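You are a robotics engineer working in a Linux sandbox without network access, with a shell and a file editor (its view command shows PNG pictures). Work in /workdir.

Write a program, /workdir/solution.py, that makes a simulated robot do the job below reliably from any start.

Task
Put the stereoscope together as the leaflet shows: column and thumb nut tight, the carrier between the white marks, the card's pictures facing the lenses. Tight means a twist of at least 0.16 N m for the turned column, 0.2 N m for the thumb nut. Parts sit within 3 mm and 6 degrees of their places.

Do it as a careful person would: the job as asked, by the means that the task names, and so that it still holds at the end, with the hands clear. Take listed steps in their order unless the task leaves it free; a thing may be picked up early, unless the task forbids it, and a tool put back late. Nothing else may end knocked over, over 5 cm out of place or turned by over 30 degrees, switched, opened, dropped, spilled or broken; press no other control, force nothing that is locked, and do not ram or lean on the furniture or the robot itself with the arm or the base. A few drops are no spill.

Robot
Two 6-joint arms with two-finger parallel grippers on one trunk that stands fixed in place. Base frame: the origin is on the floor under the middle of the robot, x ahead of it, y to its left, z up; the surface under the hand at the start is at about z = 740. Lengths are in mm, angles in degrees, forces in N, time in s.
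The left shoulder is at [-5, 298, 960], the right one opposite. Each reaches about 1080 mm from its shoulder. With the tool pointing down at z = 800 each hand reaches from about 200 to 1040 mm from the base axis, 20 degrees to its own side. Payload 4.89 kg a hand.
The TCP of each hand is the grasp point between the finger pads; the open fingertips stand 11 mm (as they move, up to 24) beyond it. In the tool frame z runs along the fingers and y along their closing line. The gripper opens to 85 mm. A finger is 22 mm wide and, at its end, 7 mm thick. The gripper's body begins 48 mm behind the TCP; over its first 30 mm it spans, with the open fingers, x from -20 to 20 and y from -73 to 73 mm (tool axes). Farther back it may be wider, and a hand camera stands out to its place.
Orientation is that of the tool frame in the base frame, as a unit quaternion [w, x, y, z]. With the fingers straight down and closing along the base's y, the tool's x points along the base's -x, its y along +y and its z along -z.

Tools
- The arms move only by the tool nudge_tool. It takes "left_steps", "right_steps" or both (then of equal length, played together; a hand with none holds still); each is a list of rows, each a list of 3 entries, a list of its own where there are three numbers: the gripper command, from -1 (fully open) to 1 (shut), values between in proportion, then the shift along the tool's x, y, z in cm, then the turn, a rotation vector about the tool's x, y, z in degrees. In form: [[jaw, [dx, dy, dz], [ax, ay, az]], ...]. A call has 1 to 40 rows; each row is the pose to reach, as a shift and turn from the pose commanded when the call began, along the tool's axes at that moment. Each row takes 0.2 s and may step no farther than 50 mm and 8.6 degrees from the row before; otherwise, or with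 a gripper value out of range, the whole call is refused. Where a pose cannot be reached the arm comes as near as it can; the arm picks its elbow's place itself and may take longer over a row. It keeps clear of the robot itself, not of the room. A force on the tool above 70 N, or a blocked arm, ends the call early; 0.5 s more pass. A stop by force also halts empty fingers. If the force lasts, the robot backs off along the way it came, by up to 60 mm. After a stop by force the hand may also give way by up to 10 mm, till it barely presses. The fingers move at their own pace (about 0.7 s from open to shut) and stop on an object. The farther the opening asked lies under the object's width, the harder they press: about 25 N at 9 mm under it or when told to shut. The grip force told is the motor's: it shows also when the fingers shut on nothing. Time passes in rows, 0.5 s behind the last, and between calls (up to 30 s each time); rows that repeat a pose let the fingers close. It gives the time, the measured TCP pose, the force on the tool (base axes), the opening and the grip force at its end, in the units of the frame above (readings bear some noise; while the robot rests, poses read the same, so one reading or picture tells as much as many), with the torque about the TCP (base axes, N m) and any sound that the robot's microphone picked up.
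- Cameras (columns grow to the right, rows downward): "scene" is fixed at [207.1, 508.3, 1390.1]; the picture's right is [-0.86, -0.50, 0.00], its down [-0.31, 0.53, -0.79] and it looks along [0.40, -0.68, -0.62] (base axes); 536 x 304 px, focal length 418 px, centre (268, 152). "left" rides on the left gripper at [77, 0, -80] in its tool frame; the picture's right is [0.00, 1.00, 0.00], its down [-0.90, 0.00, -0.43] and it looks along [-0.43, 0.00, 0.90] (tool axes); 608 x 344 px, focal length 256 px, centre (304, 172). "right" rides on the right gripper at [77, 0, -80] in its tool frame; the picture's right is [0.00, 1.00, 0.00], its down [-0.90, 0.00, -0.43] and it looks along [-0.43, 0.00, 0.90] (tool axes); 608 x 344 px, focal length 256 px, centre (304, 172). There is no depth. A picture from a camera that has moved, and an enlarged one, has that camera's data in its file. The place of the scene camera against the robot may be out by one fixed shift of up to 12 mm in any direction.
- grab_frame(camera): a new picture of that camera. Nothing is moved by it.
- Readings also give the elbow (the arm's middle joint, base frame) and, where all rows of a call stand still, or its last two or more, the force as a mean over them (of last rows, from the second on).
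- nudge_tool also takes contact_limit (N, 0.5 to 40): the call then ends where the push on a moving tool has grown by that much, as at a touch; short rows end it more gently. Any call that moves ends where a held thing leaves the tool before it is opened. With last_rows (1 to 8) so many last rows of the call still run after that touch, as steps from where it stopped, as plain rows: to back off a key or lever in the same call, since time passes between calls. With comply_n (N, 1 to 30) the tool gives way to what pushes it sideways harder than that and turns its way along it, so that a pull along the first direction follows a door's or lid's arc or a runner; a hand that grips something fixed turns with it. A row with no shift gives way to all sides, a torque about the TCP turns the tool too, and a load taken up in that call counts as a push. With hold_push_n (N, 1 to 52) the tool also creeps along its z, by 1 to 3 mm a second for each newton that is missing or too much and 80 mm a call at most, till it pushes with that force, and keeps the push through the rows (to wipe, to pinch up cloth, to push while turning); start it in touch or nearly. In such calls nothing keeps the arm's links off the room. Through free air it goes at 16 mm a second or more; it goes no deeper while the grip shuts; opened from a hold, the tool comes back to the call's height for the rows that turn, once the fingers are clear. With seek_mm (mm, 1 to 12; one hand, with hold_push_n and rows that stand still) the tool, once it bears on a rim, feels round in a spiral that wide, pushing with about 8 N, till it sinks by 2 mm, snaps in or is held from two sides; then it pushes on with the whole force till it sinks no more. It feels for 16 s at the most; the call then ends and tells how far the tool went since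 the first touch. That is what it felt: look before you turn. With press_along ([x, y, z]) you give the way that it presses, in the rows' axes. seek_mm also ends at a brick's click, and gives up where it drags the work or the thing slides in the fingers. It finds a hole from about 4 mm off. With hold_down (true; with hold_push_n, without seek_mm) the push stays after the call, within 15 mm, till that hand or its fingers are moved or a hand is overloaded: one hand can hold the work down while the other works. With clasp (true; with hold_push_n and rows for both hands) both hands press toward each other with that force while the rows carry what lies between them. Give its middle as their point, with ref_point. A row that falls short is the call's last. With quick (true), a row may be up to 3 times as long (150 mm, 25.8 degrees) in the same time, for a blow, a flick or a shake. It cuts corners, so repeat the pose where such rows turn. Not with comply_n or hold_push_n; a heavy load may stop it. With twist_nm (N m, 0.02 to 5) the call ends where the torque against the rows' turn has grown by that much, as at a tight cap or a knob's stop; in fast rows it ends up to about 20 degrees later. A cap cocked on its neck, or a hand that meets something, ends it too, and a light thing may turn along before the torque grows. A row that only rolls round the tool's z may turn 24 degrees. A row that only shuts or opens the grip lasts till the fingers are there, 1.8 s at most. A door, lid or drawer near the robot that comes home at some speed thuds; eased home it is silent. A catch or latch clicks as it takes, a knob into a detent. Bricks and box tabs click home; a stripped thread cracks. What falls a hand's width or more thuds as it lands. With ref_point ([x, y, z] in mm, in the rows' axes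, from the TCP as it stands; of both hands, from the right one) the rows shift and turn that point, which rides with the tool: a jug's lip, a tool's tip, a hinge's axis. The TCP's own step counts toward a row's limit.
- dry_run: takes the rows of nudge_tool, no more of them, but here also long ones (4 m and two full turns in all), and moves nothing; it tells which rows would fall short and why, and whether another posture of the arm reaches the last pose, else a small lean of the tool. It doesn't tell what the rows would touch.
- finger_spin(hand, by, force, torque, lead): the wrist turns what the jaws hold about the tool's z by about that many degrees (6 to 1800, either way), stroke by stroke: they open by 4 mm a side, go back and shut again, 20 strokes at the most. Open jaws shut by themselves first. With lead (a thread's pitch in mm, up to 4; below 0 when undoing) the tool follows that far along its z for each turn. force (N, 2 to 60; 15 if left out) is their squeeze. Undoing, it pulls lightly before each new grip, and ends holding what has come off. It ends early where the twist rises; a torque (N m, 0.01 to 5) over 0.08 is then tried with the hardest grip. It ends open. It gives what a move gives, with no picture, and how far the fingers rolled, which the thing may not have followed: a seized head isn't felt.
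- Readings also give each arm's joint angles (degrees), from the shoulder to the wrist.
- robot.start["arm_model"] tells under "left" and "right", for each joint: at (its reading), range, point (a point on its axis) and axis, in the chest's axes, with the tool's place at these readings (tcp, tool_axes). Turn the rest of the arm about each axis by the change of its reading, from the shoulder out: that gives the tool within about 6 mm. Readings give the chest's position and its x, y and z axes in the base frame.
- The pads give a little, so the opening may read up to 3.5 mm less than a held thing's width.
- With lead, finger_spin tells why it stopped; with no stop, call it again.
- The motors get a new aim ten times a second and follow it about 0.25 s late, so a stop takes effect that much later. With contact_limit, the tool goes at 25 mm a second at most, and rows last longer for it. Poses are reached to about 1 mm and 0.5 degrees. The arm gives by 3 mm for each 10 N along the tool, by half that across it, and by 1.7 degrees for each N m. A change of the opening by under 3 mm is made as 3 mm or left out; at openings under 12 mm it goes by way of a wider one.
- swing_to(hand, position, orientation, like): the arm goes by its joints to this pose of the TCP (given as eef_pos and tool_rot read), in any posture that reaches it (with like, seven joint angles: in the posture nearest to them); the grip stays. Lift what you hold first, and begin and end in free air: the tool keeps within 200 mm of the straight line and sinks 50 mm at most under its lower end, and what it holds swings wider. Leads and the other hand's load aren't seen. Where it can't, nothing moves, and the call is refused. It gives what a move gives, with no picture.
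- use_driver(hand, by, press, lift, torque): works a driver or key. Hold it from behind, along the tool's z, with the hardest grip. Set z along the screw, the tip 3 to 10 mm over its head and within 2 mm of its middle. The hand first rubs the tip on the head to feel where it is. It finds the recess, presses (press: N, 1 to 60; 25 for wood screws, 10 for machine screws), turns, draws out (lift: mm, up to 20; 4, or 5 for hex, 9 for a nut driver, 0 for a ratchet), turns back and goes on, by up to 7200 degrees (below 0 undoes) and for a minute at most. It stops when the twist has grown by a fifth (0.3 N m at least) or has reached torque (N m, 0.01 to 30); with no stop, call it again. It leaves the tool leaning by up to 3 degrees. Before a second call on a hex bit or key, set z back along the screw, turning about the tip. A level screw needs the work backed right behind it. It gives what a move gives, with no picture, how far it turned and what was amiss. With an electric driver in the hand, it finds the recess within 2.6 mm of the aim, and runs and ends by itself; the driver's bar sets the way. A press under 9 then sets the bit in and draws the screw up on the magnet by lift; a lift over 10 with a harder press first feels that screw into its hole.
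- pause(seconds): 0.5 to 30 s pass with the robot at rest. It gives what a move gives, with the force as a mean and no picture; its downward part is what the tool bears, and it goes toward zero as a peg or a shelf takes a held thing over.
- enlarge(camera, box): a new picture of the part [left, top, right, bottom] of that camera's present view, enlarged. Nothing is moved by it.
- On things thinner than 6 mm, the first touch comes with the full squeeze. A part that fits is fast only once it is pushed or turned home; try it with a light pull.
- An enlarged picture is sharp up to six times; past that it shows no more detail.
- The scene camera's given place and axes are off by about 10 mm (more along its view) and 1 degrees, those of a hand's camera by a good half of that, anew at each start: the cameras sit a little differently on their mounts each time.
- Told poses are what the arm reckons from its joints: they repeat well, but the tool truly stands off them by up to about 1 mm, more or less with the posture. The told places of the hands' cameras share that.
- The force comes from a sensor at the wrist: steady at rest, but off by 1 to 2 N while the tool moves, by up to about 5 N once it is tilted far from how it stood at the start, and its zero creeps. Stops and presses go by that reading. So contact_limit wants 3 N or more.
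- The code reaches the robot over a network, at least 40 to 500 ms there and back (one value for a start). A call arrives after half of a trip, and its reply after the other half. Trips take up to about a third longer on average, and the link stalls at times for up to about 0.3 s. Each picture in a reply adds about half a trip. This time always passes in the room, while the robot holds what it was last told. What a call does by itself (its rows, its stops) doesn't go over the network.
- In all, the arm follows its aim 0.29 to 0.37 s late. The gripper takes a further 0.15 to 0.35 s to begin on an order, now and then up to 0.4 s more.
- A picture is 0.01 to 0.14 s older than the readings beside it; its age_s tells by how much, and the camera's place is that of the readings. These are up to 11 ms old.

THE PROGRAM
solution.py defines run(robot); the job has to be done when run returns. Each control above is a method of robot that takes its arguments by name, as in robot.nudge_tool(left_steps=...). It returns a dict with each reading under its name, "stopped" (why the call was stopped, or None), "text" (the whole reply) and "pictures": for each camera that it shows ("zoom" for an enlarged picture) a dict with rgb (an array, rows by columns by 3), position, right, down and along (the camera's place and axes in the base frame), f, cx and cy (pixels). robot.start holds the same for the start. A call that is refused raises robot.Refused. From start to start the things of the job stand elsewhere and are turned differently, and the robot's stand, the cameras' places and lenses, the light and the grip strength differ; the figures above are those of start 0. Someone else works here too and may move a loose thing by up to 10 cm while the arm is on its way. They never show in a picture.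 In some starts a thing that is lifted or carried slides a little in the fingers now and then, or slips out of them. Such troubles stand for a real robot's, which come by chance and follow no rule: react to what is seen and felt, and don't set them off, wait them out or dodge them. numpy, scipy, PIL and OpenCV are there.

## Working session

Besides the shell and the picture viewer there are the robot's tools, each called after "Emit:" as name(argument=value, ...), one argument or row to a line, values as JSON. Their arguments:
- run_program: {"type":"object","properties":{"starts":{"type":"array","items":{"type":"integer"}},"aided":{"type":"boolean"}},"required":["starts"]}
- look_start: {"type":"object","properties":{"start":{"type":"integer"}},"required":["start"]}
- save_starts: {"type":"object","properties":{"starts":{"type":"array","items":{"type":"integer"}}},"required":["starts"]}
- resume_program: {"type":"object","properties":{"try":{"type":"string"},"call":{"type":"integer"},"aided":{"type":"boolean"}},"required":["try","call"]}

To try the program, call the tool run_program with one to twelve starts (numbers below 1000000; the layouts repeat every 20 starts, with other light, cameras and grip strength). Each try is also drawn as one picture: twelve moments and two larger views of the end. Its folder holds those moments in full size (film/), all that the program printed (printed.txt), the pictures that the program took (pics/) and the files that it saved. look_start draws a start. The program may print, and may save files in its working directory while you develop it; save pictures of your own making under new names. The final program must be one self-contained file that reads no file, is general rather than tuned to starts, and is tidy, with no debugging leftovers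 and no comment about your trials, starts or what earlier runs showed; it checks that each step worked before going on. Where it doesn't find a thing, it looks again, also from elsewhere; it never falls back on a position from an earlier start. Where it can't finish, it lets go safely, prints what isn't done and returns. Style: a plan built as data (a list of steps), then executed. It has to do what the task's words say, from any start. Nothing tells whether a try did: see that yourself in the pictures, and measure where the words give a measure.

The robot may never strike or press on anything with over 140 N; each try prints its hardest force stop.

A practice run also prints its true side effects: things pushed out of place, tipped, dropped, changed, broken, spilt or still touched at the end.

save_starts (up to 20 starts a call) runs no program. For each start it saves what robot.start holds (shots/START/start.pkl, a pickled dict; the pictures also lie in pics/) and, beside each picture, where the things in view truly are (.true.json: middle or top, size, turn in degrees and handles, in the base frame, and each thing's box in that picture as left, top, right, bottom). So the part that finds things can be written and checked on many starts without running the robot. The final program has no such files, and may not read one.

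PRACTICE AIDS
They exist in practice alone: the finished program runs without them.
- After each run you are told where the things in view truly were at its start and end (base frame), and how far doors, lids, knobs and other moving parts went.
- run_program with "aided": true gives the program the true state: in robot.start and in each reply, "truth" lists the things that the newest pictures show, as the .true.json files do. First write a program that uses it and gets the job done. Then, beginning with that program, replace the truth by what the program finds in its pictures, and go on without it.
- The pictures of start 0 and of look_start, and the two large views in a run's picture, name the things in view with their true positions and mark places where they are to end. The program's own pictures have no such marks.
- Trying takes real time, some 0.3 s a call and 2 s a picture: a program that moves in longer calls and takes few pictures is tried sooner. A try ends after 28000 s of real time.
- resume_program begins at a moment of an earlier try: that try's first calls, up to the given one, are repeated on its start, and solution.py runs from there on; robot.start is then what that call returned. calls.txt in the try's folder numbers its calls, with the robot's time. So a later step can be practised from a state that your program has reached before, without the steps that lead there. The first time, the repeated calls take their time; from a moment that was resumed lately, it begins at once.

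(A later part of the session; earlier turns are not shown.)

View /workdir/dev/ov0.png

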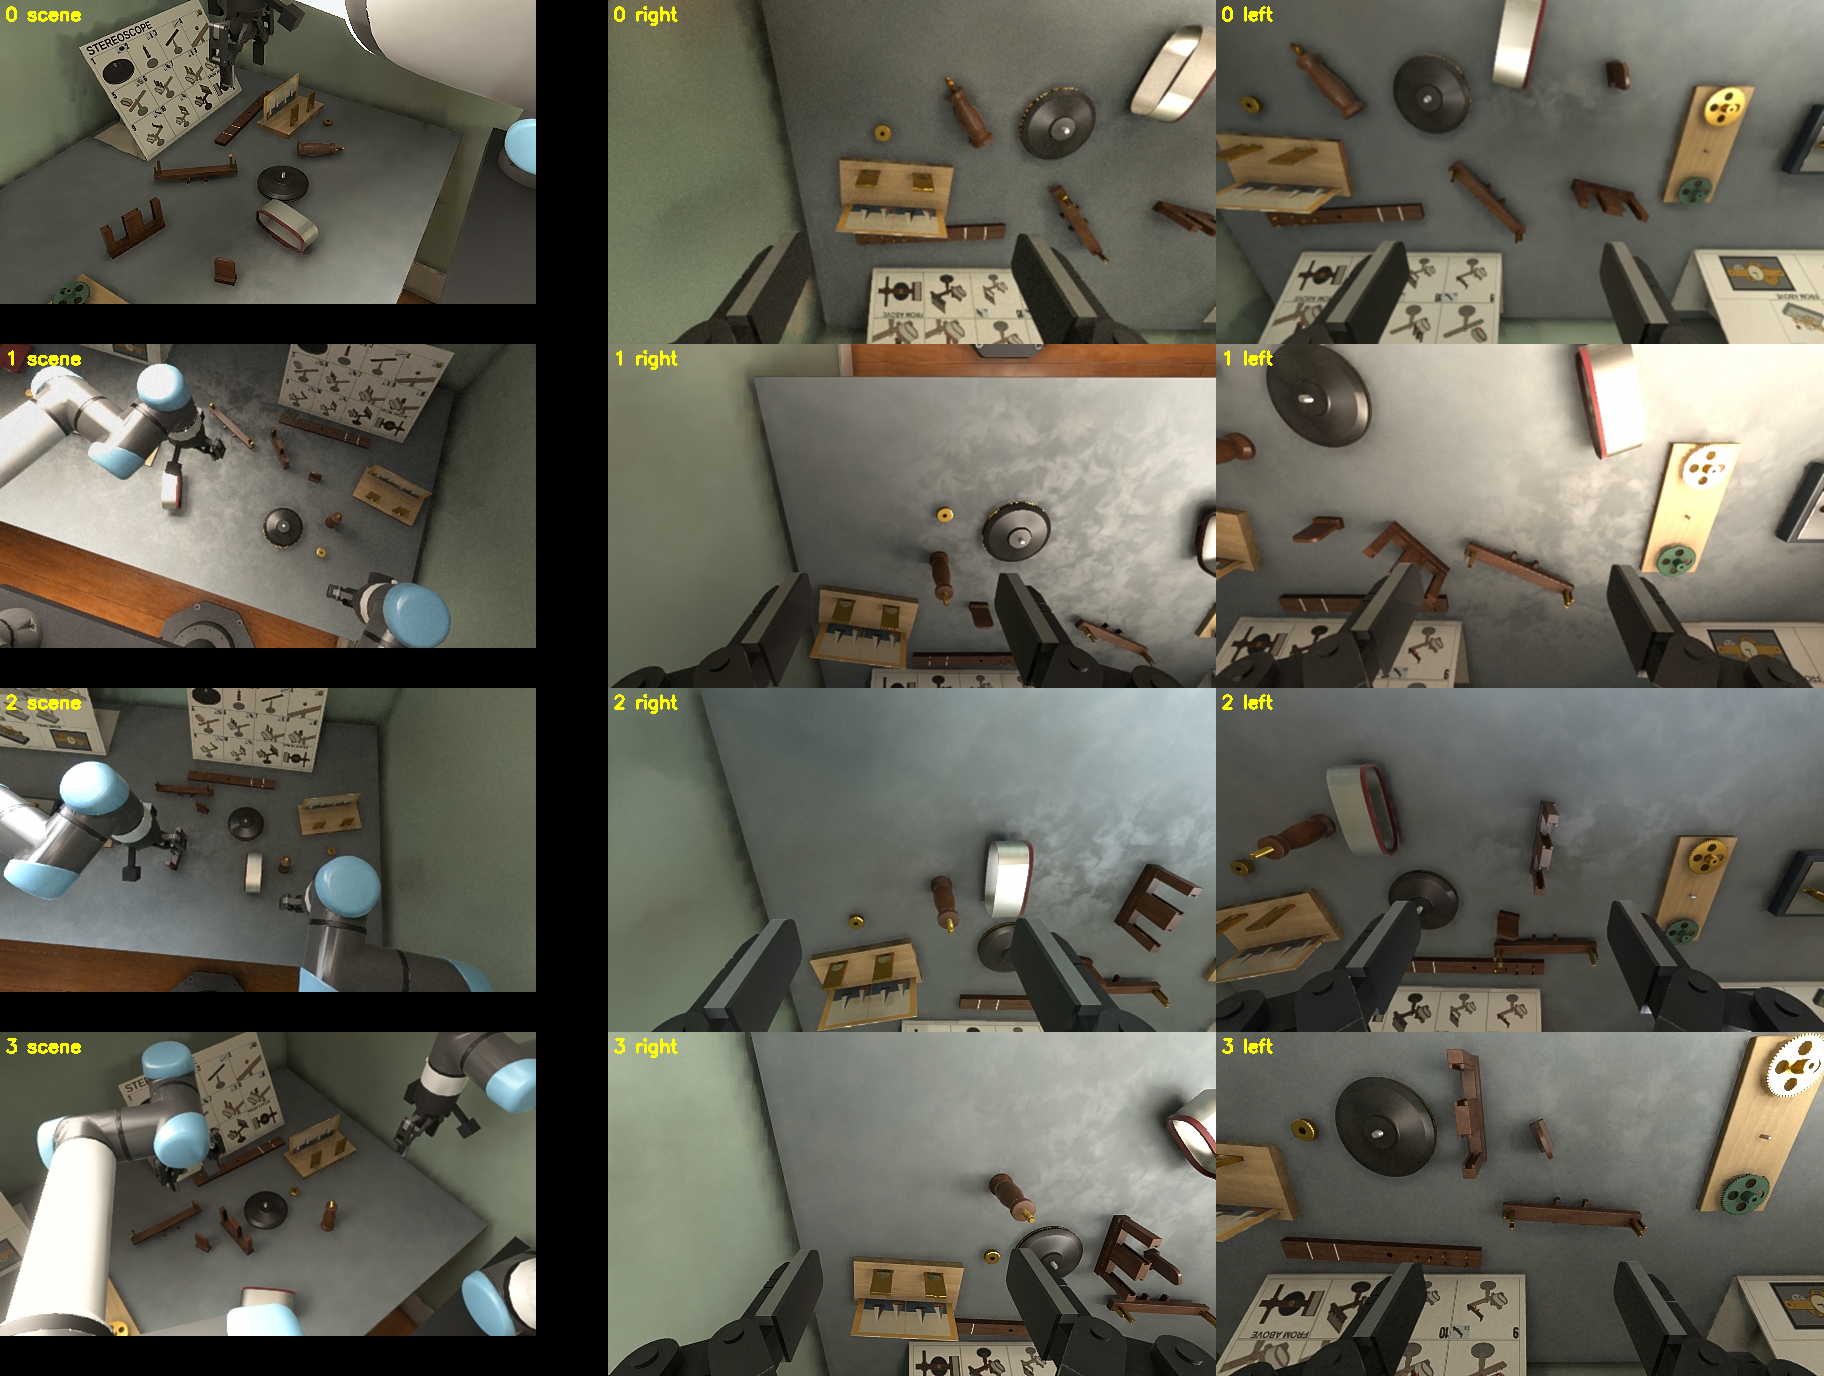

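View /workdir/dev/ov1.png

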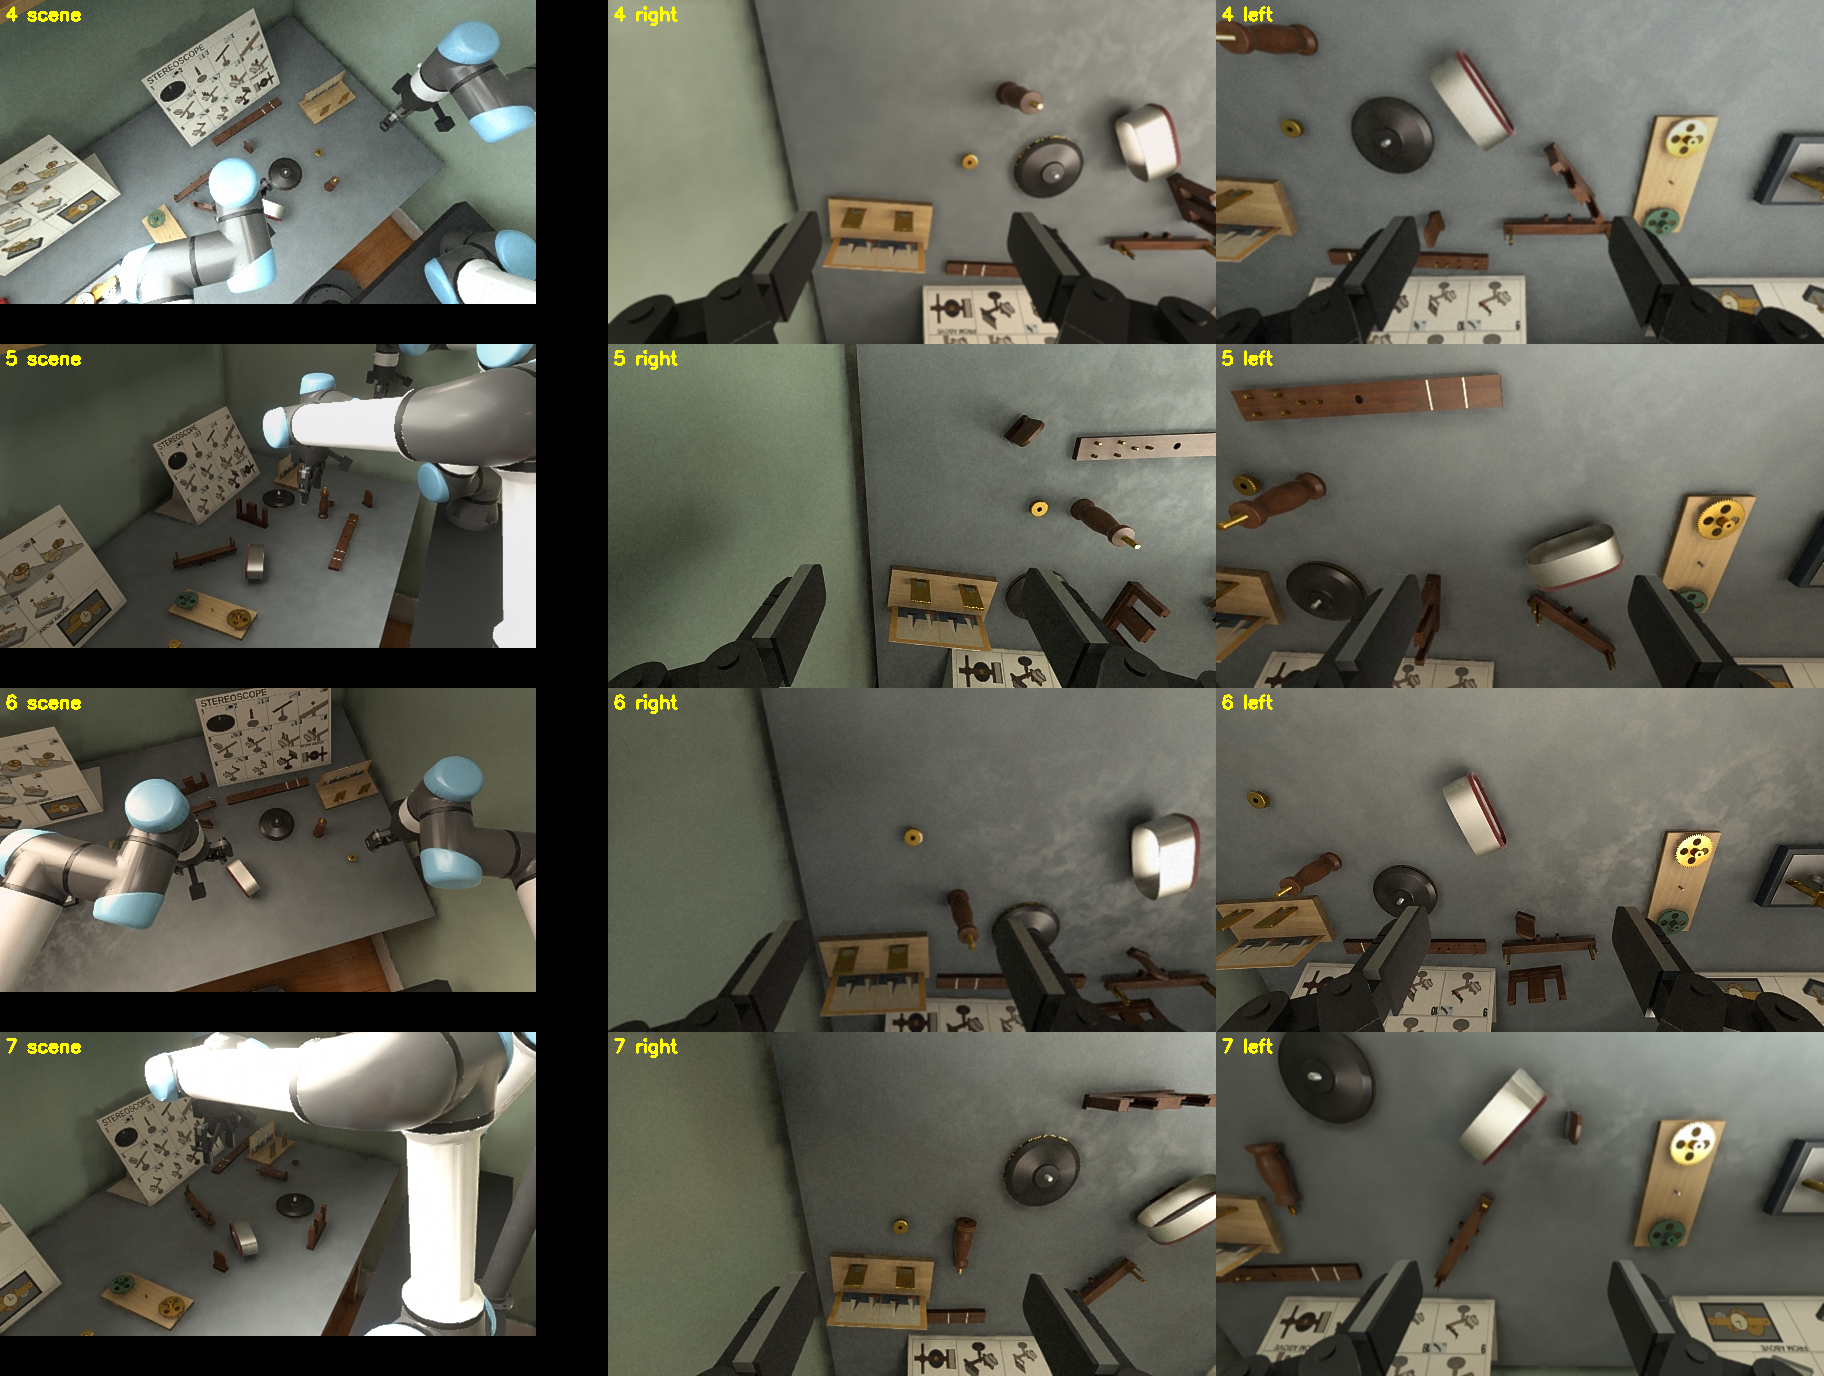

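```bash
cd /workdir; cat > dev/base.py <<'E'
import numpy as np, cv2, pickle, time
from scipy.spatial.transform import Rotation as Rot
from PIL import Image
def q2R(q): return Rot.from_quat([q[1],q[2],q[3],q[0]]).as_matrix()
def R2q(R):
    x,y,z,w=Rot.from_matrix(R).as_quat(); return [float(w),float(x),float(y),float(z)]
def Rz(a): return Rot.from_euler('z',a,degrees=True).as_matrix()
def Ry(a): return Rot.from_euler('y',a,degrees=True).as_matrix()
def Rx(a): return Rot.from_euler('x',a,degrees=True).as_matrix()
DOWN=np.diag([-1.,1,-1])
CAMP=np.array([77.,0,-80]); CAMR=np.array([[0,1,0],[-.9026,0,-.4306],[-.4306,0,.9026]]).T
class B:
    def __init__(s,robot):
        s.r=robot; s.last=robot.start; s.jaw={'left':-1.,'right':-1.}; s.n=0
    def pose(s,h): return np.array(s.last[h+'_eef_pos'],float), q2R(s.last[h+'_tool_rot'])
    def call(s,name,**k):
        r=getattr(s.r,name)(**k)
        if 'left_eef_pos' in r or 'right_eef_pos' in r: s.last={**s.last,**r}
        if r.get('stopped'): print('STOP',name,r['stopped'])
        return r
    def move(s,h,p,R=None,jaw=None,step=45,ang=8,hold=0,**k):
        if jaw is not None: s.jaw[h]=jaw
        p0,R0=s.pose(h); R=R0 if R is None else R
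        d=R0.T@(np.array(p,float)-p0); rv=Rot.from_matrix(R0.T@R).as_rotvec(degrees=True)
        n=int(max(1,np.ceil(np.linalg.norm(d)/step),np.ceil(np.linalg.norm(rv)/ang)))
        rows=[[s.jaw[h],(d*i/n/10).tolist(),(rv*i/n).tolist()] for i in range(1,n+1)]
        rows+=[rows[-1]]*hold
        return s.call('nudge_tool',**{h+'_steps':rows},**k)
    def campose(s,h,target,dist,az,el,roll=0):
        a=Rz(az)@np.array([np.cos(np.radians(el)),0,-np.sin(np.radians(el))])
        r=Rz(az)@np.array([0,1.,0]); d=np.cross(a,r)
        C=np.stack([r,d,a],1)@Rz(roll)
        R=C@CAMR.T
        return np.array(target)-a*dist-R@CAMP,R
    def save(s,name,pic):
        Image.fromarray(pic['rgb']).save(name+'.png'); pickle.dump(pic,open(name+'.pkl','wb'))
E
cat > dev/e1.py <<'E'
def run(robot):
    b=B(robot)
    print(robot.start.keys())
    print(robot.start.get('truth'))
    p,R=b.pose('left'); r=b.move('left',[450,300,1100])
    print(r['text']); print(r.keys(), r['pictures'].keys())
    p,R=b.campose('right',[930,-190,880],330,0,35)
    print(p,R)
    t=time.time()
    r=b.move('right',p,R); print(r['text'],time.time()-t)
    r=b.call('grab_frame',camera='right'); print(r['text'],time.time()-t); b.save('leaf',r['pictures']['right'])
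    for i,box in enumerate([[120,40,304,180],[304,40,488,180],[120,160,304,300],[304,160,488,300]]):
        r=b.call('enlarge',camera='right',box=box); print(r['text'],time.time()-t); z=r['pictures']['zoom']; b.save('z%d'%i,z)
        print({k:(v if k!='rgb' else v.shape) for k,v in z.items()})
E
cat dev/base.py dev/e1.py > solution.py
```

```text
(no output)
```

Emit:
run_program(
  starts=[0],
  aided=true,
)

```text
start 0: the program ran to its end; ended at 8 s after 7 calls; force stops 0; side effects: none; picture: runs/003_start0/film.png
truly, at the start (base frame, mm): iron foot middle [546.0, -131.0, 759.0], turned -17.0 degrees; slide rail middle [773.0, -330.0, 751.0], turned 94.0 degrees; eye hood middle [465.0, 4.0, 771.0], turned -102.0 degrees; lens board middle [716.0, 164.0, 777.0], turned -14.0 degrees; framed lens middle [634.0, -351.0, 779.0], turned -4.0 degrees; framed lens middle [629.0, -441.0, 779.0], turned -4.0 degrees; dividing fin middle [509.0, 150.0, 770.0], turned 17.0 degrees; card carrier middle [732.0, -47.0, 769.0], turned 130.0 degrees; stereo card middle [702.0, -400.0, 790.0], turned -4.0 degrees; turned column middle [522.0, -286.0, 756.0], turned -145.0 degrees; thumb nut middle [561.0, -418.0, 747.0], turned -113.0 degrees; slotted holder middle [667.0, -398.0, 748.0], turned -94.0 degrees
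truly, at the end (base frame, mm): iron foot middle [546.0, -131.0, 759.0], turned -17.0 degrees; slide rail middle [773.0, -330.0, 751.0], turned 94.0 degrees; eye hood middle [465.0, 4.0, 771.0], turned -102.0 degrees; lens board middle [716.0, 164.0, 777.0], turned -14.0 degrees; framed lens middle [634.0, -351.0, 779.0], turned -4.0 degrees; framed lens middle [629.0, -441.0, 779.0], turned -4.0 degrees; dividing fin middle [509.0, 150.0, 770.0], turned 17.0 degrees; card carrier middle [732.0, -47.0, 769.0], turned 130.0 degrees; stereo card middle [702.0, -400.0, 790.0], turned -4.0 degrees; turned column middle [522.0, -286.0, 756.0], turned -145.0 degrees; thumb nut middle [561.0, -418.0, 747.0], turned -113.0 degrees; leaflet middle [966.0, -239.0, 873.0], turned -90.0 degrees; new wheel middle [555.0, 325.0, 764.0], turned -90.0 degrees; slotted holder middle [667.0, -398.0, 748.0], turned -94.0 degrees; peg board middle [630.0, 325.0, 752.0], turned -90.0 degrees; corroded wheel middle [705.0, 325.0, 764.0], turned -90.0 degrees
'right_tool_rot', 'right_wrist_force', 'right_ft_torque', 'right_opening', 'right_finger_force', 'right_joint angles', 'right_elbow', "left joints allow a turn about the tool's z of", 'chest position', 'chest axes', 'truth', 'pictures']) dict_keys([])
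[ 766.09424117 -190.         1037.55888293] [[-0.87043696  0.          0.49238462]
 [ 0.          1.          0.        ]
 [-0.49238462  0.         -0.87043696]]
time_s: 5.0
left_eef_pos: [449.9, 299.5, 1100.5]
left_tool_rot: [0.001, 0.001, 1.0, 0.0]
left_wrist_force: [0.6, 0.6, -0.2]
left_ft_torque: [-0.08, 0.09, 0.0]
left_opening: 85.1
left_finger_force: 0.1
left_joint angles: [-2.0, -14.4, 0.0, 108.7, 94.4, 90.0, -2.1]
left_elbow: [-44.9, 409.3, 1372.0]
right_eef_pos: [765.7, -190.0, 1037.1]
right_tool_rot: [0.252, 0.001, 0.968, 0.0]
right_wrist_force: [2.1, 0.3, 2.7]
right_ft_torque: [-0.02, 0.47, -0.02]
right_opening: 85.1
right_finger_force: 0.1
right_joint angles: [9.1, 23.2, 0.0, 89.4, 141.4, 94.5, 8.1]
right_elbow: [224.0, -386.0, 1351.0]
right joints allow a turn about the tool's z of: [160.0, -180.0]
chest position: [0.1, 0.0, 960.1]
chest axes: [[1.0, 0.0001, 0.0], [-0.0001, 1.0, 0.0], [0.0, 0.0, 1.0]] 4.0791850090026855
taken 5.922159194946289
2.46 times; it has an f, cx and cy of its own 7.592208623886108
{'position': array([ 659.7, -190.3, 1068.5]), 'right': array([3.0e-04, 1.0e+00, 2.5e-03]), 'down': array([ 0.5756, -0.0023,  0.8178]), 'along': array([ 0.8178,  0.0011, -0.5756]), 'f': 627.8, 'cx': 530.1, 'cy': 324.3, 'age_s': 0.044, 'rgb': (344, 608, 3)}
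2.46 times; it has an f, cx and cy of its own 9.434837102890015
{'position': array([ 659.7, -190.4, 1068.6]), 'right': array([4.0e-04, 1.0e+00, 2.5e-03]), 'down': array([ 0.5756, -0.0023,  0.8178]), 'along': array([ 0.8178,  0.001 , -0.5756]), 'f': 627.8, 'cx': 77.9, 'cy': 324.3, 'age_s': 0.029, 'rgb': (344, 608, 3)}
2.46 times; it has an f, cx and cy of its own 11.06018877029419
{'position': array([ 659.7, -190.4, 1068.6]), 'right': array([4.0e-04, 1.0e+00, 2.5e-03]), 'down': array([ 0.5756, -0.0023,  0.8178]), 'along': array([ 0.8178,  0.001 , -0.5756]), 'f': 627.8, 'cx': 530.1, 'cy': 29.5, 'age_s': 0.049, 'rgb': (344, 608, 3)}
2.46 times; it has an f, cx and cy of its own 12.397456407546997
{'position': array([ 659.7, -190.4, 1068.6]), 'right': array([4.0e-04, 1.0e+00, 2.5e-03]), 'down': array([ 0.5756, -0.0023,  0.8178]), 'along': array([ 0.8178,  0.001 , -0.5756]), 'f': 627.8, 'cx': 77.9, 'cy': 29.5, 'age_s': 0.048, 'rgb': (344, 608, 3)}
```

```bash
cd /workdir; ls runs/003_start0 runs/003_start0/*/; head -c 1500 runs/003_start0/printed.txt; cat runs/003_start0/calls.txt; python3 -c "
from PIL import Image
import numpy as np
d='runs/003_start0/'
import glob
f=lambda n: np.array(Image.open(glob.glob(d+'**/'+n+'.png',recursive=True)[0]))
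im=np.vstack([np.hstack([f('z0'),f('z1')]),np.hstack([f('z2'),f('z3')])])[::-1,::-1]
Image.fromarray(im).save('dev/t.png')"
```

```text
runs/003_start0:
calls.txt
film
film.png
leaf.pkl
leaf.png
pics
printed.txt
solution.py
z0.pkl
z0.png
z1.pkl
z1.png
z2.pkl
z2.png
z3.pkl
z3.png

runs/003_start0/film/:
00_0s.png
01_0s.png
02_0s.png
03_5s.png
04_5s.png
05_5s.png
06_5s.png
07_5s.png
08_5s.png
09_8s.png
10_8s.png
11_8s.png

runs/003_start0/pics/:
000_left.json
000_left.png
000_right.json
000_right.png
000_scene.json
000_scene.png
004_right.json
004_right.png
005_zoom.json
005_zoom.png
006_zoom.json
006_zoom.png
007_zoom.json
007_zoom.png
008_zoom.json
008_zoom.png
dict_keys(['stopped', 'text', 'time_s', 'left_eef_pos', 'left_tool_rot', 'left_wrist_force', 'left_ft_torque', 'left_opening', 'left_finger_force', 'left_joint angles', 'left_elbow', 'right_eef_pos', 'right_tool_rot', 'right_wrist_force', 'right_ft_torque', 'right_opening', 'right_finger_force', 'right_joint angles', 'right_elbow', 'chest position', 'chest axes', 'truth', 'pictures', 'arm_model'])
[{'name': 'iron foot', 'centre': [546.0, -131.0, 759.0], 'size': [120.0, 120.0, 38.0], 'yaw': -17.0, 'tilt': 0, 'foot_top_z': [740.0, 778.0]}, {'name': 'slide rail', 'centre': [773.0, -330.0, 751.0], 'size': [300.0, 32.0, 22.0], 'yaw': 94.0, 'tilt': 0, 'foot_top_z': [740.0, 762.0]}, {'name': 'eye hood', 'centre': [465.0, 4.0, 771.0], 'size': [47.0, 122.0, 62.0], 'yaw': -102.0, 'tilt': 0, 'foot_top_z': [740.0, 802.0]}, {'name': 'lens board', 'centre': [716.0, 164.0, 777.0], 'size': [21.0, 120.0, 74.0], 'yaw': -14.0, 'tilt': 0, 'foot_top_z': [740.0, 814.0]}, {'name': 'framed lens', 'centre': [634.0, -351.0, 779.0], 'size': [6.0, 34.0, 66.0], 'yaw': -4.0, 'tilt': 0, 'foot_top_z': [746.0, 812.0]}, {'name': 'framed lens', 'centre':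 [629.0, -441.0, 779.0], 'size': [6.0, 34.0, 66.0], 'yaw': -4.0, 'tilt': 0, 'foot_top_z': [746.0, 812.0]}, {'name': 'dividing fin', 'centre': [509.0, 150.0, 770.0], 'size': [38.0, 18.0, 60.0], 'yaw': 17.0, 'tilt': 0, 'foot_top_z': [740.0, 800.0]}, {'name': 'card carrier', 'centre': [732.0, -47.0, 769.0], 'size': [38.0, 192.0, 58.0], 'yaw': 130.0, 'tilt': 0, 'fo1 2.5 s nudge_tool
2 5.0 s nudge_tool
3 5.4 s grab_frame
4 6.1 s enlarge
5 6.8 s enlarge
6 7.4 s enlarge
7 8.0 s enlarge
```

View /workdir/dev/t.png

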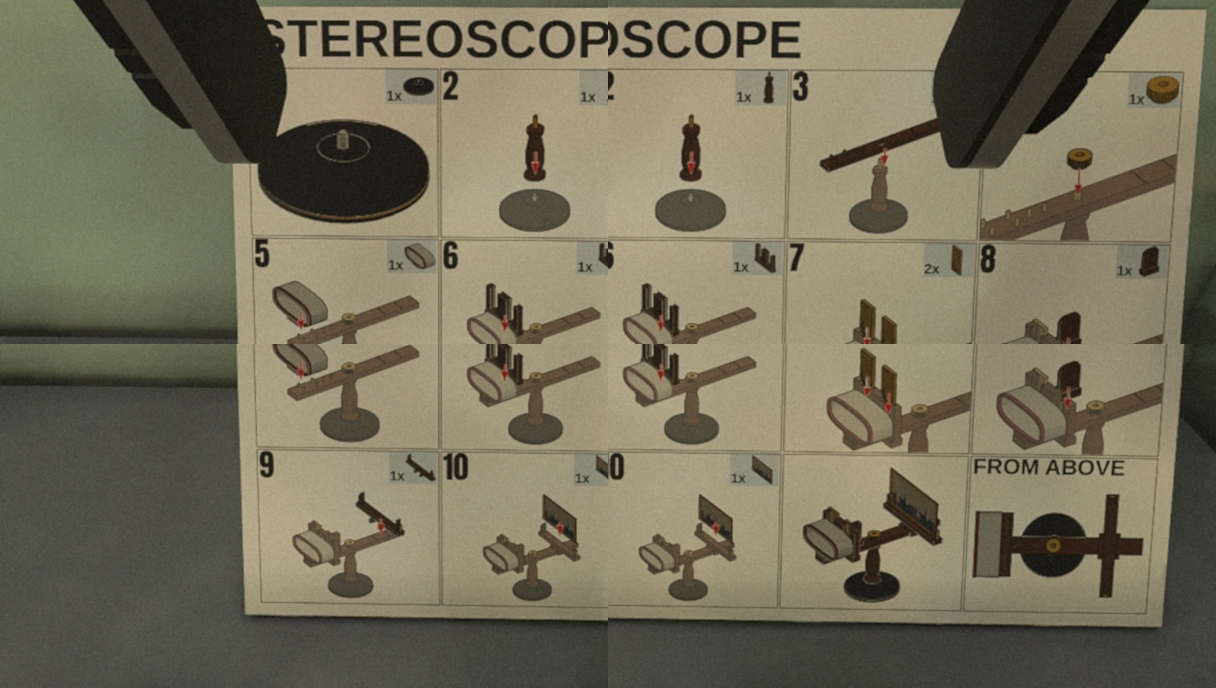

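View /workdir/runs/003_start0/film.png

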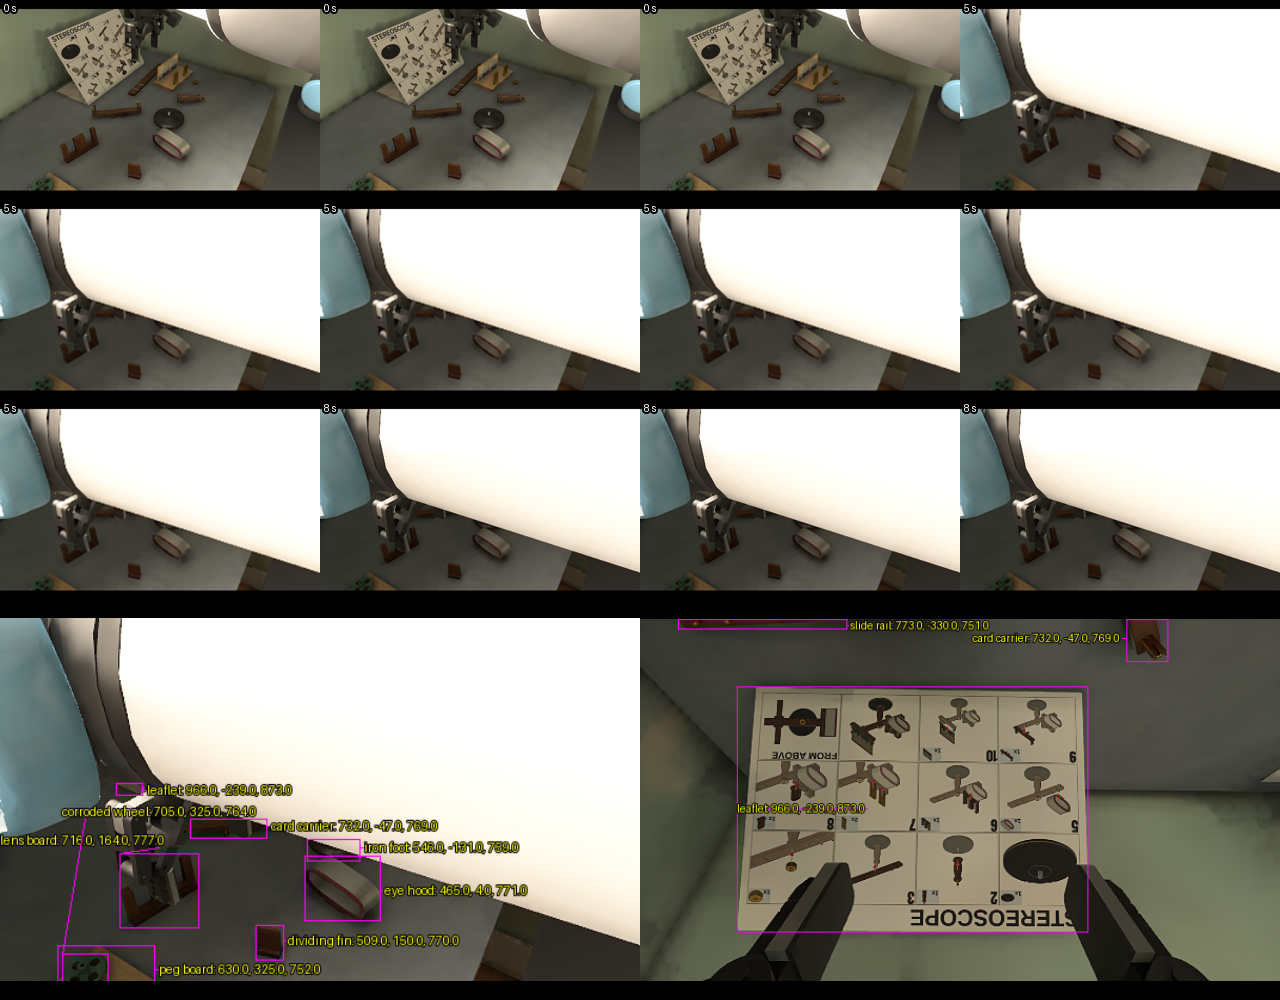

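```bash
cd /workdir; cat > dev/e1.py <<'E'
def proj(pic,P):
    d=np.array(P,float)-pic['position']; z=d@pic['along']
    return np.stack([pic['cx']+pic['f']*(d@pic['right'])/z,pic['cy']+pic['f']*(d@pic['down'])/z],-1)
def run(robot):
    b=B(robot)
    b.move('left',[450,400,1100])
    p,R=b.campose('right',[930,-215,920],300,0,35)
    r=b.move('right',p,R)
    r=b.call('grab_frame',camera='right'); b.save('leaf',r['pictures']['right'])
    for j in range(3):
      for i in range(3):
        box=[90+i*125,30+j*80,90+i*125+150,30+j*80+85]
        r=b.call('enlarge',camera='right',box=box); b.save('z%d%d'%(j,i),r['pictures']['zoom'])
E
cat dev/base.py dev/e1.py > solution.py
```

```text
(no output)
```

Emit:
run_program(
  starts=[0],
)

```text
start 0: the program ran to its end; ended at 12 s after 12 calls; force stops 0; side effects: none; picture: runs/004_start0/film.png
truly, at the start (base frame, mm): iron foot middle [546.0, -131.0, 759.0], turned -17.0 degrees; slide rail middle [773.0, -330.0, 751.0], turned 94.0 degrees; eye hood middle [465.0, 4.0, 771.0], turned -102.0 degrees; lens board middle [716.0, 164.0, 777.0], turned -14.0 degrees; framed lens middle [634.0, -351.0, 779.0], turned -4.0 degrees; framed lens middle [629.0, -441.0, 779.0], turned -4.0 degrees; dividing fin middle [509.0, 150.0, 770.0], turned 17.0 degrees; card carrier middle [732.0, -47.0, 769.0], turned 130.0 degrees; stereo card middle [702.0, -400.0, 790.0], turned -4.0 degrees; turned column middle [522.0, -286.0, 756.0], turned -145.0 degrees; thumb nut middle [561.0, -418.0, 747.0], turned -113.0 degrees; slotted holder middle [667.0, -398.0, 748.0], turned -94.0 degrees
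truly, at the end (base frame, mm): iron foot middle [546.0, -131.0, 759.0], turned -17.0 degrees; slide rail middle [773.0, -330.0, 751.0], turned 94.0 degrees; eye hood middle [465.0, 4.0, 771.0], turned -102.0 degrees; lens board middle [716.0, 164.0, 777.0], turned -14.0 degrees; framed lens middle [634.0, -351.0, 779.0], turned -4.0 degrees; framed lens middle [629.0, -441.0, 779.0], turned -4.0 degrees; dividing fin middle [509.0, 150.0, 770.0], turned 17.0 degrees; card carrier middle [732.0, -47.0, 769.0], turned 130.0 degrees; stereo card middle [702.0, -400.0, 790.0], turned -4.0 degrees; turned column middle [522.0, -286.0, 756.0], turned -145.0 degrees; thumb nut middle [561.0, -418.0, 747.0], turned -113.0 degrees; leaflet middle [966.0, -239.0, 873.0], turned -90.0 degrees; new wheel middle [555.0, 325.0, 764.0], turned -90.0 degrees; slotted holder middle [667.0, -398.0, 748.0], turned -94.0 degrees; peg board middle [630.0, 325.0, 752.0], turned -90.0 degrees; movement stand middle [610.0, 590.0, 788.0], turned -90.0 degrees
```

```bash
cd /workdir; cat > dev/mont.py <<'E'
import sys,glob,numpy as np,cv2
from PIL import Image
# mont.py out ncols [flip] [gamma] files...
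out=sys.argv[1]; nc=int(sys.argv[2]); a=sys.argv[3:]
flip='flip' in a; gam='gam' in a; a=[x for x in a if x not in('flip','gam')]
sc=1
for x in list(a):
    if x.startswith('s='): sc=float(x[2:]); a.remove(x)
ims=[]
for f in a:
    im=np.array(Image.open(f).convert('RGB'))
    if flip: im=im[::-1,::-1].copy()
    if gam: im=(255*(im/255.)**0.6).astype(np.uint8)
    if sc!=1: im=cv2.resize(im,None,fx=sc,fy=sc,interpolation=cv2.INTER_AREA if sc<1 else cv2.INTER_CUBIC)
    cv2.putText(im,f.split('/')[-1][:-4],(3,14),0,0.5,(255,255,0),1); ims.append(im)
H=max(i.shape[0] for i in ims); W=max(i.shape[1] for i in ims)
nr=(len(ims)+nc-1)//nc; o=np.zeros((nr*H,nc*W,3),np.uint8)
for k,i in enumerate(ims): o[k//nc*H:k//nc*H+i.shape[0],k%nc*W:k%nc*W+i.shape[1]]=i
Image.fromarray(o).save(out)
E
python3 dev/mont.py dev/t.png 3 flip gam $(ls -r runs/004_start0/z??.png)
```

```text
(no output)
```

View /workdir/dev/t.png

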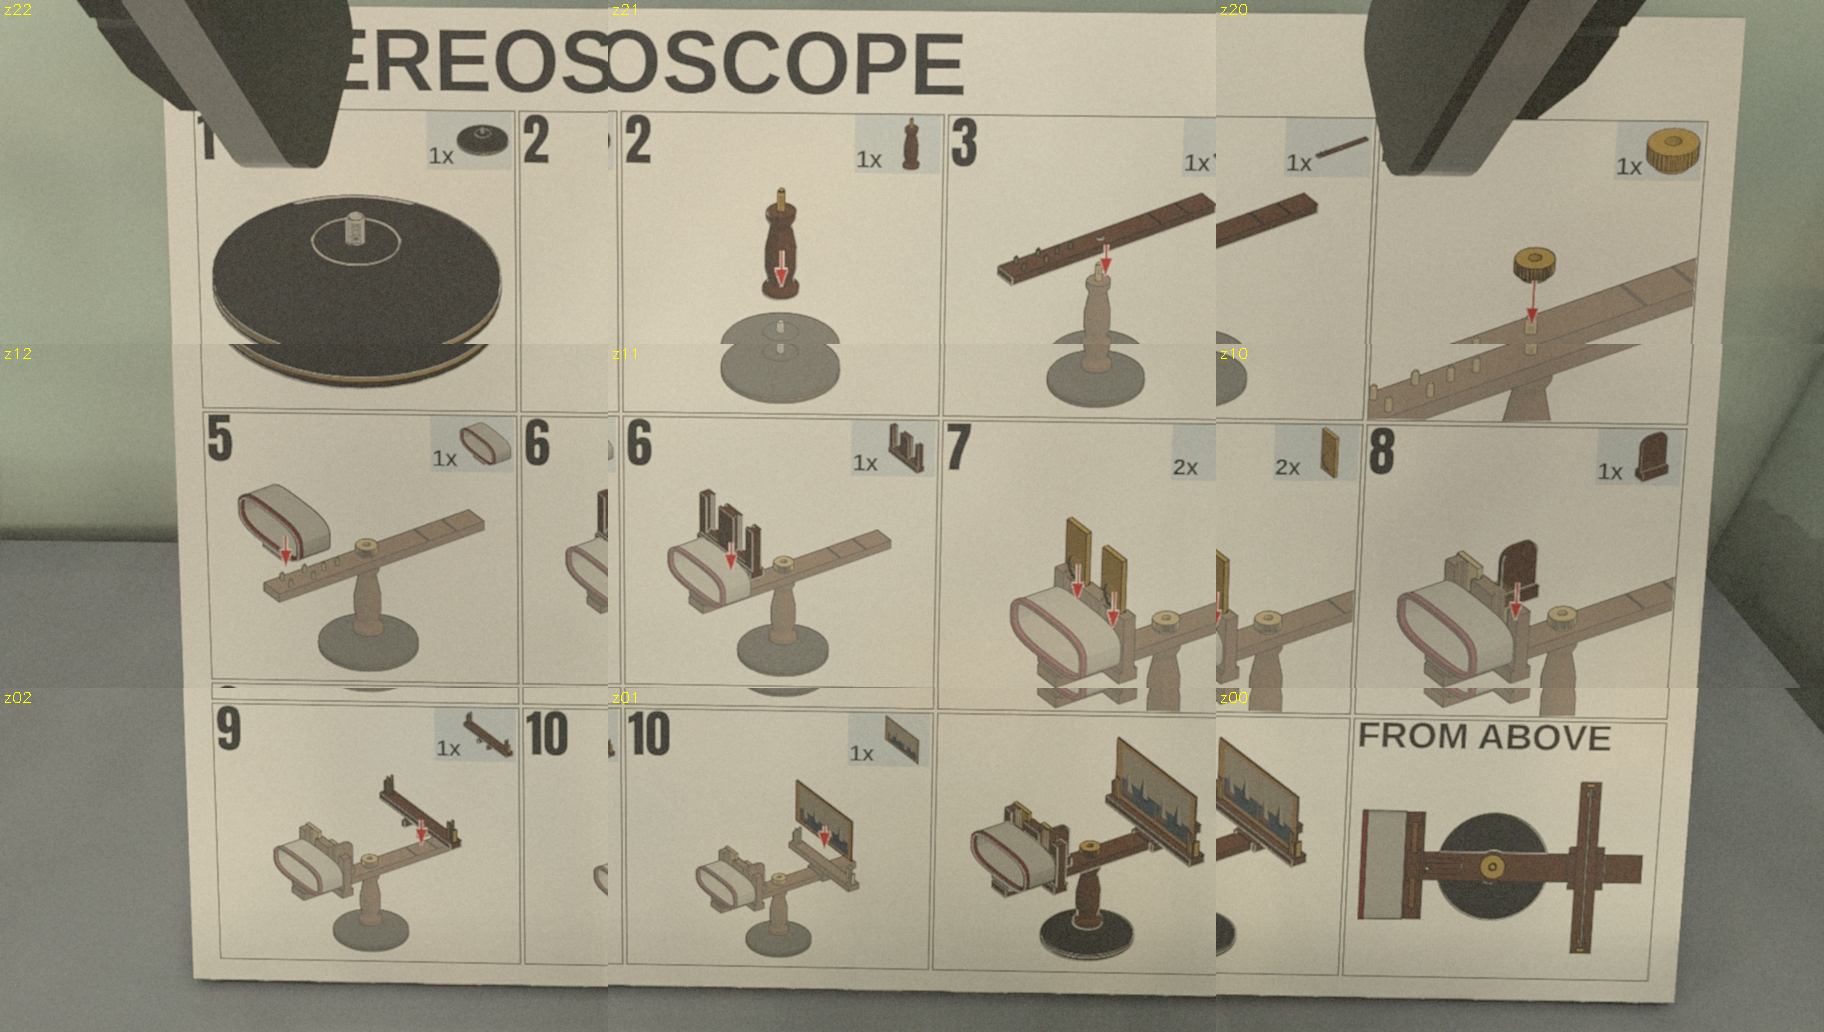

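```bash
cd /workdir; cat > dev/e1.py <<'E'
def proj(pic,P):
    d=np.array(P,float)-pic['position']; z=d@pic['along']
    return np.stack([pic['cx']+pic['f']*(d@pic['right'])/z,pic['cy']+pic['f']*(d@pic['down'])/z],-1)
def shot(b,h,name,c,size,az,el,dist=230):
    p,R=b.campose(h,c,dist,az,el)
    p0,R0=b.pose(h)
    b.move(h,[p0[0],p0[1],max(p0[2],980)],R0)
    b.move(h,[p[0],p[1],max(p[2],980)],R)
    b.move(h,p,R,hold=1)
    p1,R1=b.pose(h)
    if np.linalg.norm(p1-p)>3: print('short',name,p,p1)
    w=size/dist*255.5/2
    w=max(w,29)
    box=[304-w*608/344,172-w,304+w*608/344,172+w]
    r=b.call('enlarge',camera=h,box=[int(v) for v in box]); b.save(name,r['pictures']['zoom'])
def run(robot):
    b=B(robot)
    T={t['name']:t for t in robot.start['truth']}
    b.move('right',[400,-500,1100])
    for nm,key,size,azs in [('board','lens board',110,[(-14,35),(-14,89),(166-90,40),(-104,40),(-60,45)]),('fin','dividing fin',80,[(17,30),(17,89),(-73,30),(107,30)]),
        ('hood','eye hood',100,[(-102,25),(78,25),(-12,30),(-12,89)]),('carr','card carrier',130,[(-50,25),(-50,89),(40,30),(0,40)])]:
        for i,(az,el) in enumerate(azs):
            shot(b,'left',f'{nm}{i}',T[key]['centre'],size,az,el)
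    b.move('left',[450,350,1100],DOWN)
    for nm,key,size,azs in [('foot','iron foot',100,[(0,25),(0,89)]),('col','turned column',100,[(35,25),(-55,89),(-55,30)]),('nut','thumb nut',50,[(0,30),(0,89)]),
        ('lens','framed lens',90,[(-4,30),(-4,89),(60,45)]),('hold','slotted holder',150,[(-4,40),(-4,89),(86,45)]),('rail','slide rail',190,[(4,89),(94,70)])]:
        for i,(az,el) in enumerate(azs):
            shot(b,'right',f'{nm}{i}',T[key]['centre'],size,az,el)
E
cat dev/base.py dev/e1.py > solution.py
```

```text
(no output)
```

Emit:
run_program(
  starts=[0],
  aided=true,
)

```text
start 0: the program ran to its end; ended at 222 s after 130 calls; force stops 0; side effects: none; picture: runs/005_start0/film.png
truly, at the start (base frame, mm): iron foot middle [546.0, -131.0, 759.0], turned -17.0 degrees; slide rail middle [773.0, -330.0, 751.0], turned 94.0 degrees; eye hood middle [465.0, 4.0, 771.0], turned -102.0 degrees; lens board middle [716.0, 164.0, 777.0], turned -14.0 degrees; framed lens middle [634.0, -351.0, 779.0], turned -4.0 degrees; framed lens middle [629.0, -441.0, 779.0], turned -4.0 degrees; dividing fin middle [509.0, 150.0, 770.0], turned 17.0 degrees; card carrier middle [732.0, -47.0, 769.0], turned 130.0 degrees; stereo card middle [702.0, -400.0, 790.0], turned -4.0 degrees; turned column middle [522.0, -286.0, 756.0], turned -145.0 degrees; thumb nut middle [561.0, -418.0, 747.0], turned -113.0 degrees; slotted holder middle [667.0, -398.0, 748.0], turned -94.0 degrees
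truly, at the end (base frame, mm): iron foot middle [546.0, -131.0, 759.0], turned -17.0 degrees; slide rail middle [773.0, -330.0, 751.0], turned 94.0 degrees; eye hood middle [465.0, 4.0, 771.0], turned -102.0 degrees; lens board middle [716.0, 164.0, 777.0], turned -14.0 degrees; framed lens middle [634.0, -351.0, 779.0], turned -4.0 degrees; framed lens middle [629.0, -441.0, 779.0], turned -4.0 degrees; dividing fin middle [509.0, 150.0, 770.0], turned 17.0 degrees; card carrier middle [732.0, -47.0, 769.0], turned 130.0 degrees; stereo card middle [702.0, -400.0, 790.0], turned -4.0 degrees; turned column middle [522.0, -286.0, 756.0], turned -145.0 degrees; thumb nut middle [561.0, -418.0, 747.0], turned -113.0 degrees; slotted holder middle [667.0, -398.0, 748.0], turned -94.0 degrees; leaflet middle [966.0, -239.0, 873.0], turned -90.0 degrees; new wheel middle [555.0, 325.0, 764.0], turned -90.0 degrees; peg board middle [630.0, 325.0, 752.0], turned -90.0 degrees; corroded wheel middle [705.0, 325.0, 764.0], turned -90.0 degrees
STOP nudge_tool stopped in row 4 (right hand): the arm was blocked; the commanded pose is now the measured one
short hood0 [485.40542974  99.99999916 855.44144696] [520.8  76.3 978.8]
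short carr1 [753.12950009 -72.18115764 894.2285626 ] [737.6 -54.2 974.7]
short col0 [ 441.60457143 -342.29348512  840.44144696] [ 441.7 -342.5  887.3]
STOP nudge_tool stopped in row 8 (right hand): the arm was blocked; the commanded pose is now the measured one
STOP nudge_tool stopped in row 3 (right hand): the arm was blocked (forearm on something outside); the commanded pose is now the measured one
short lens1 [ 661.79159301 -443.29301156  904.2285626 ] [ 642.5 -437.6  967.3]
STOP nudge_tool stopped in row 3 (right hand): the arm was blocked; the commanded pose is now the measured one
STOP nudge_tool stopped in row 3 (right hand): the arm was blocked (forearm on something outside); the commanded pose is now the measured one
short lens2 [ 597.32741448 -495.85852733  891.91646767] [ 637.4 -427.5  974.4]
STOP nudge_tool stopped in row 8 (right hand): the arm was blocked (forearm on something outside); the commanded pose is now the measured one
STOP nudge_tool stopped in row 4 (right hand): the arm was blocked (forearm on something outside); the commanded pose is now the measured one
short hold2 [ 662.58126424 -461.19086539  860.91646767] [ 679.1 -401.1  952.9]
```

```bash
cd /workdir; d=runs/005_start0; python3 dev/mont.py dev/t.png 3 flip gam $d/board?.png $d/fin?.png; python3 dev/mont.py dev/t2.png 3 flip gam $d/hood?.png $d/carr?.png $d/foot0.png;  python3 dev/mont.py dev/t3.png 3 flip gam $d/col?.png $d/nut?.png $d/lens?.png $d/hold[01].png $d/rail?.png
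```

```text
(no output)
```

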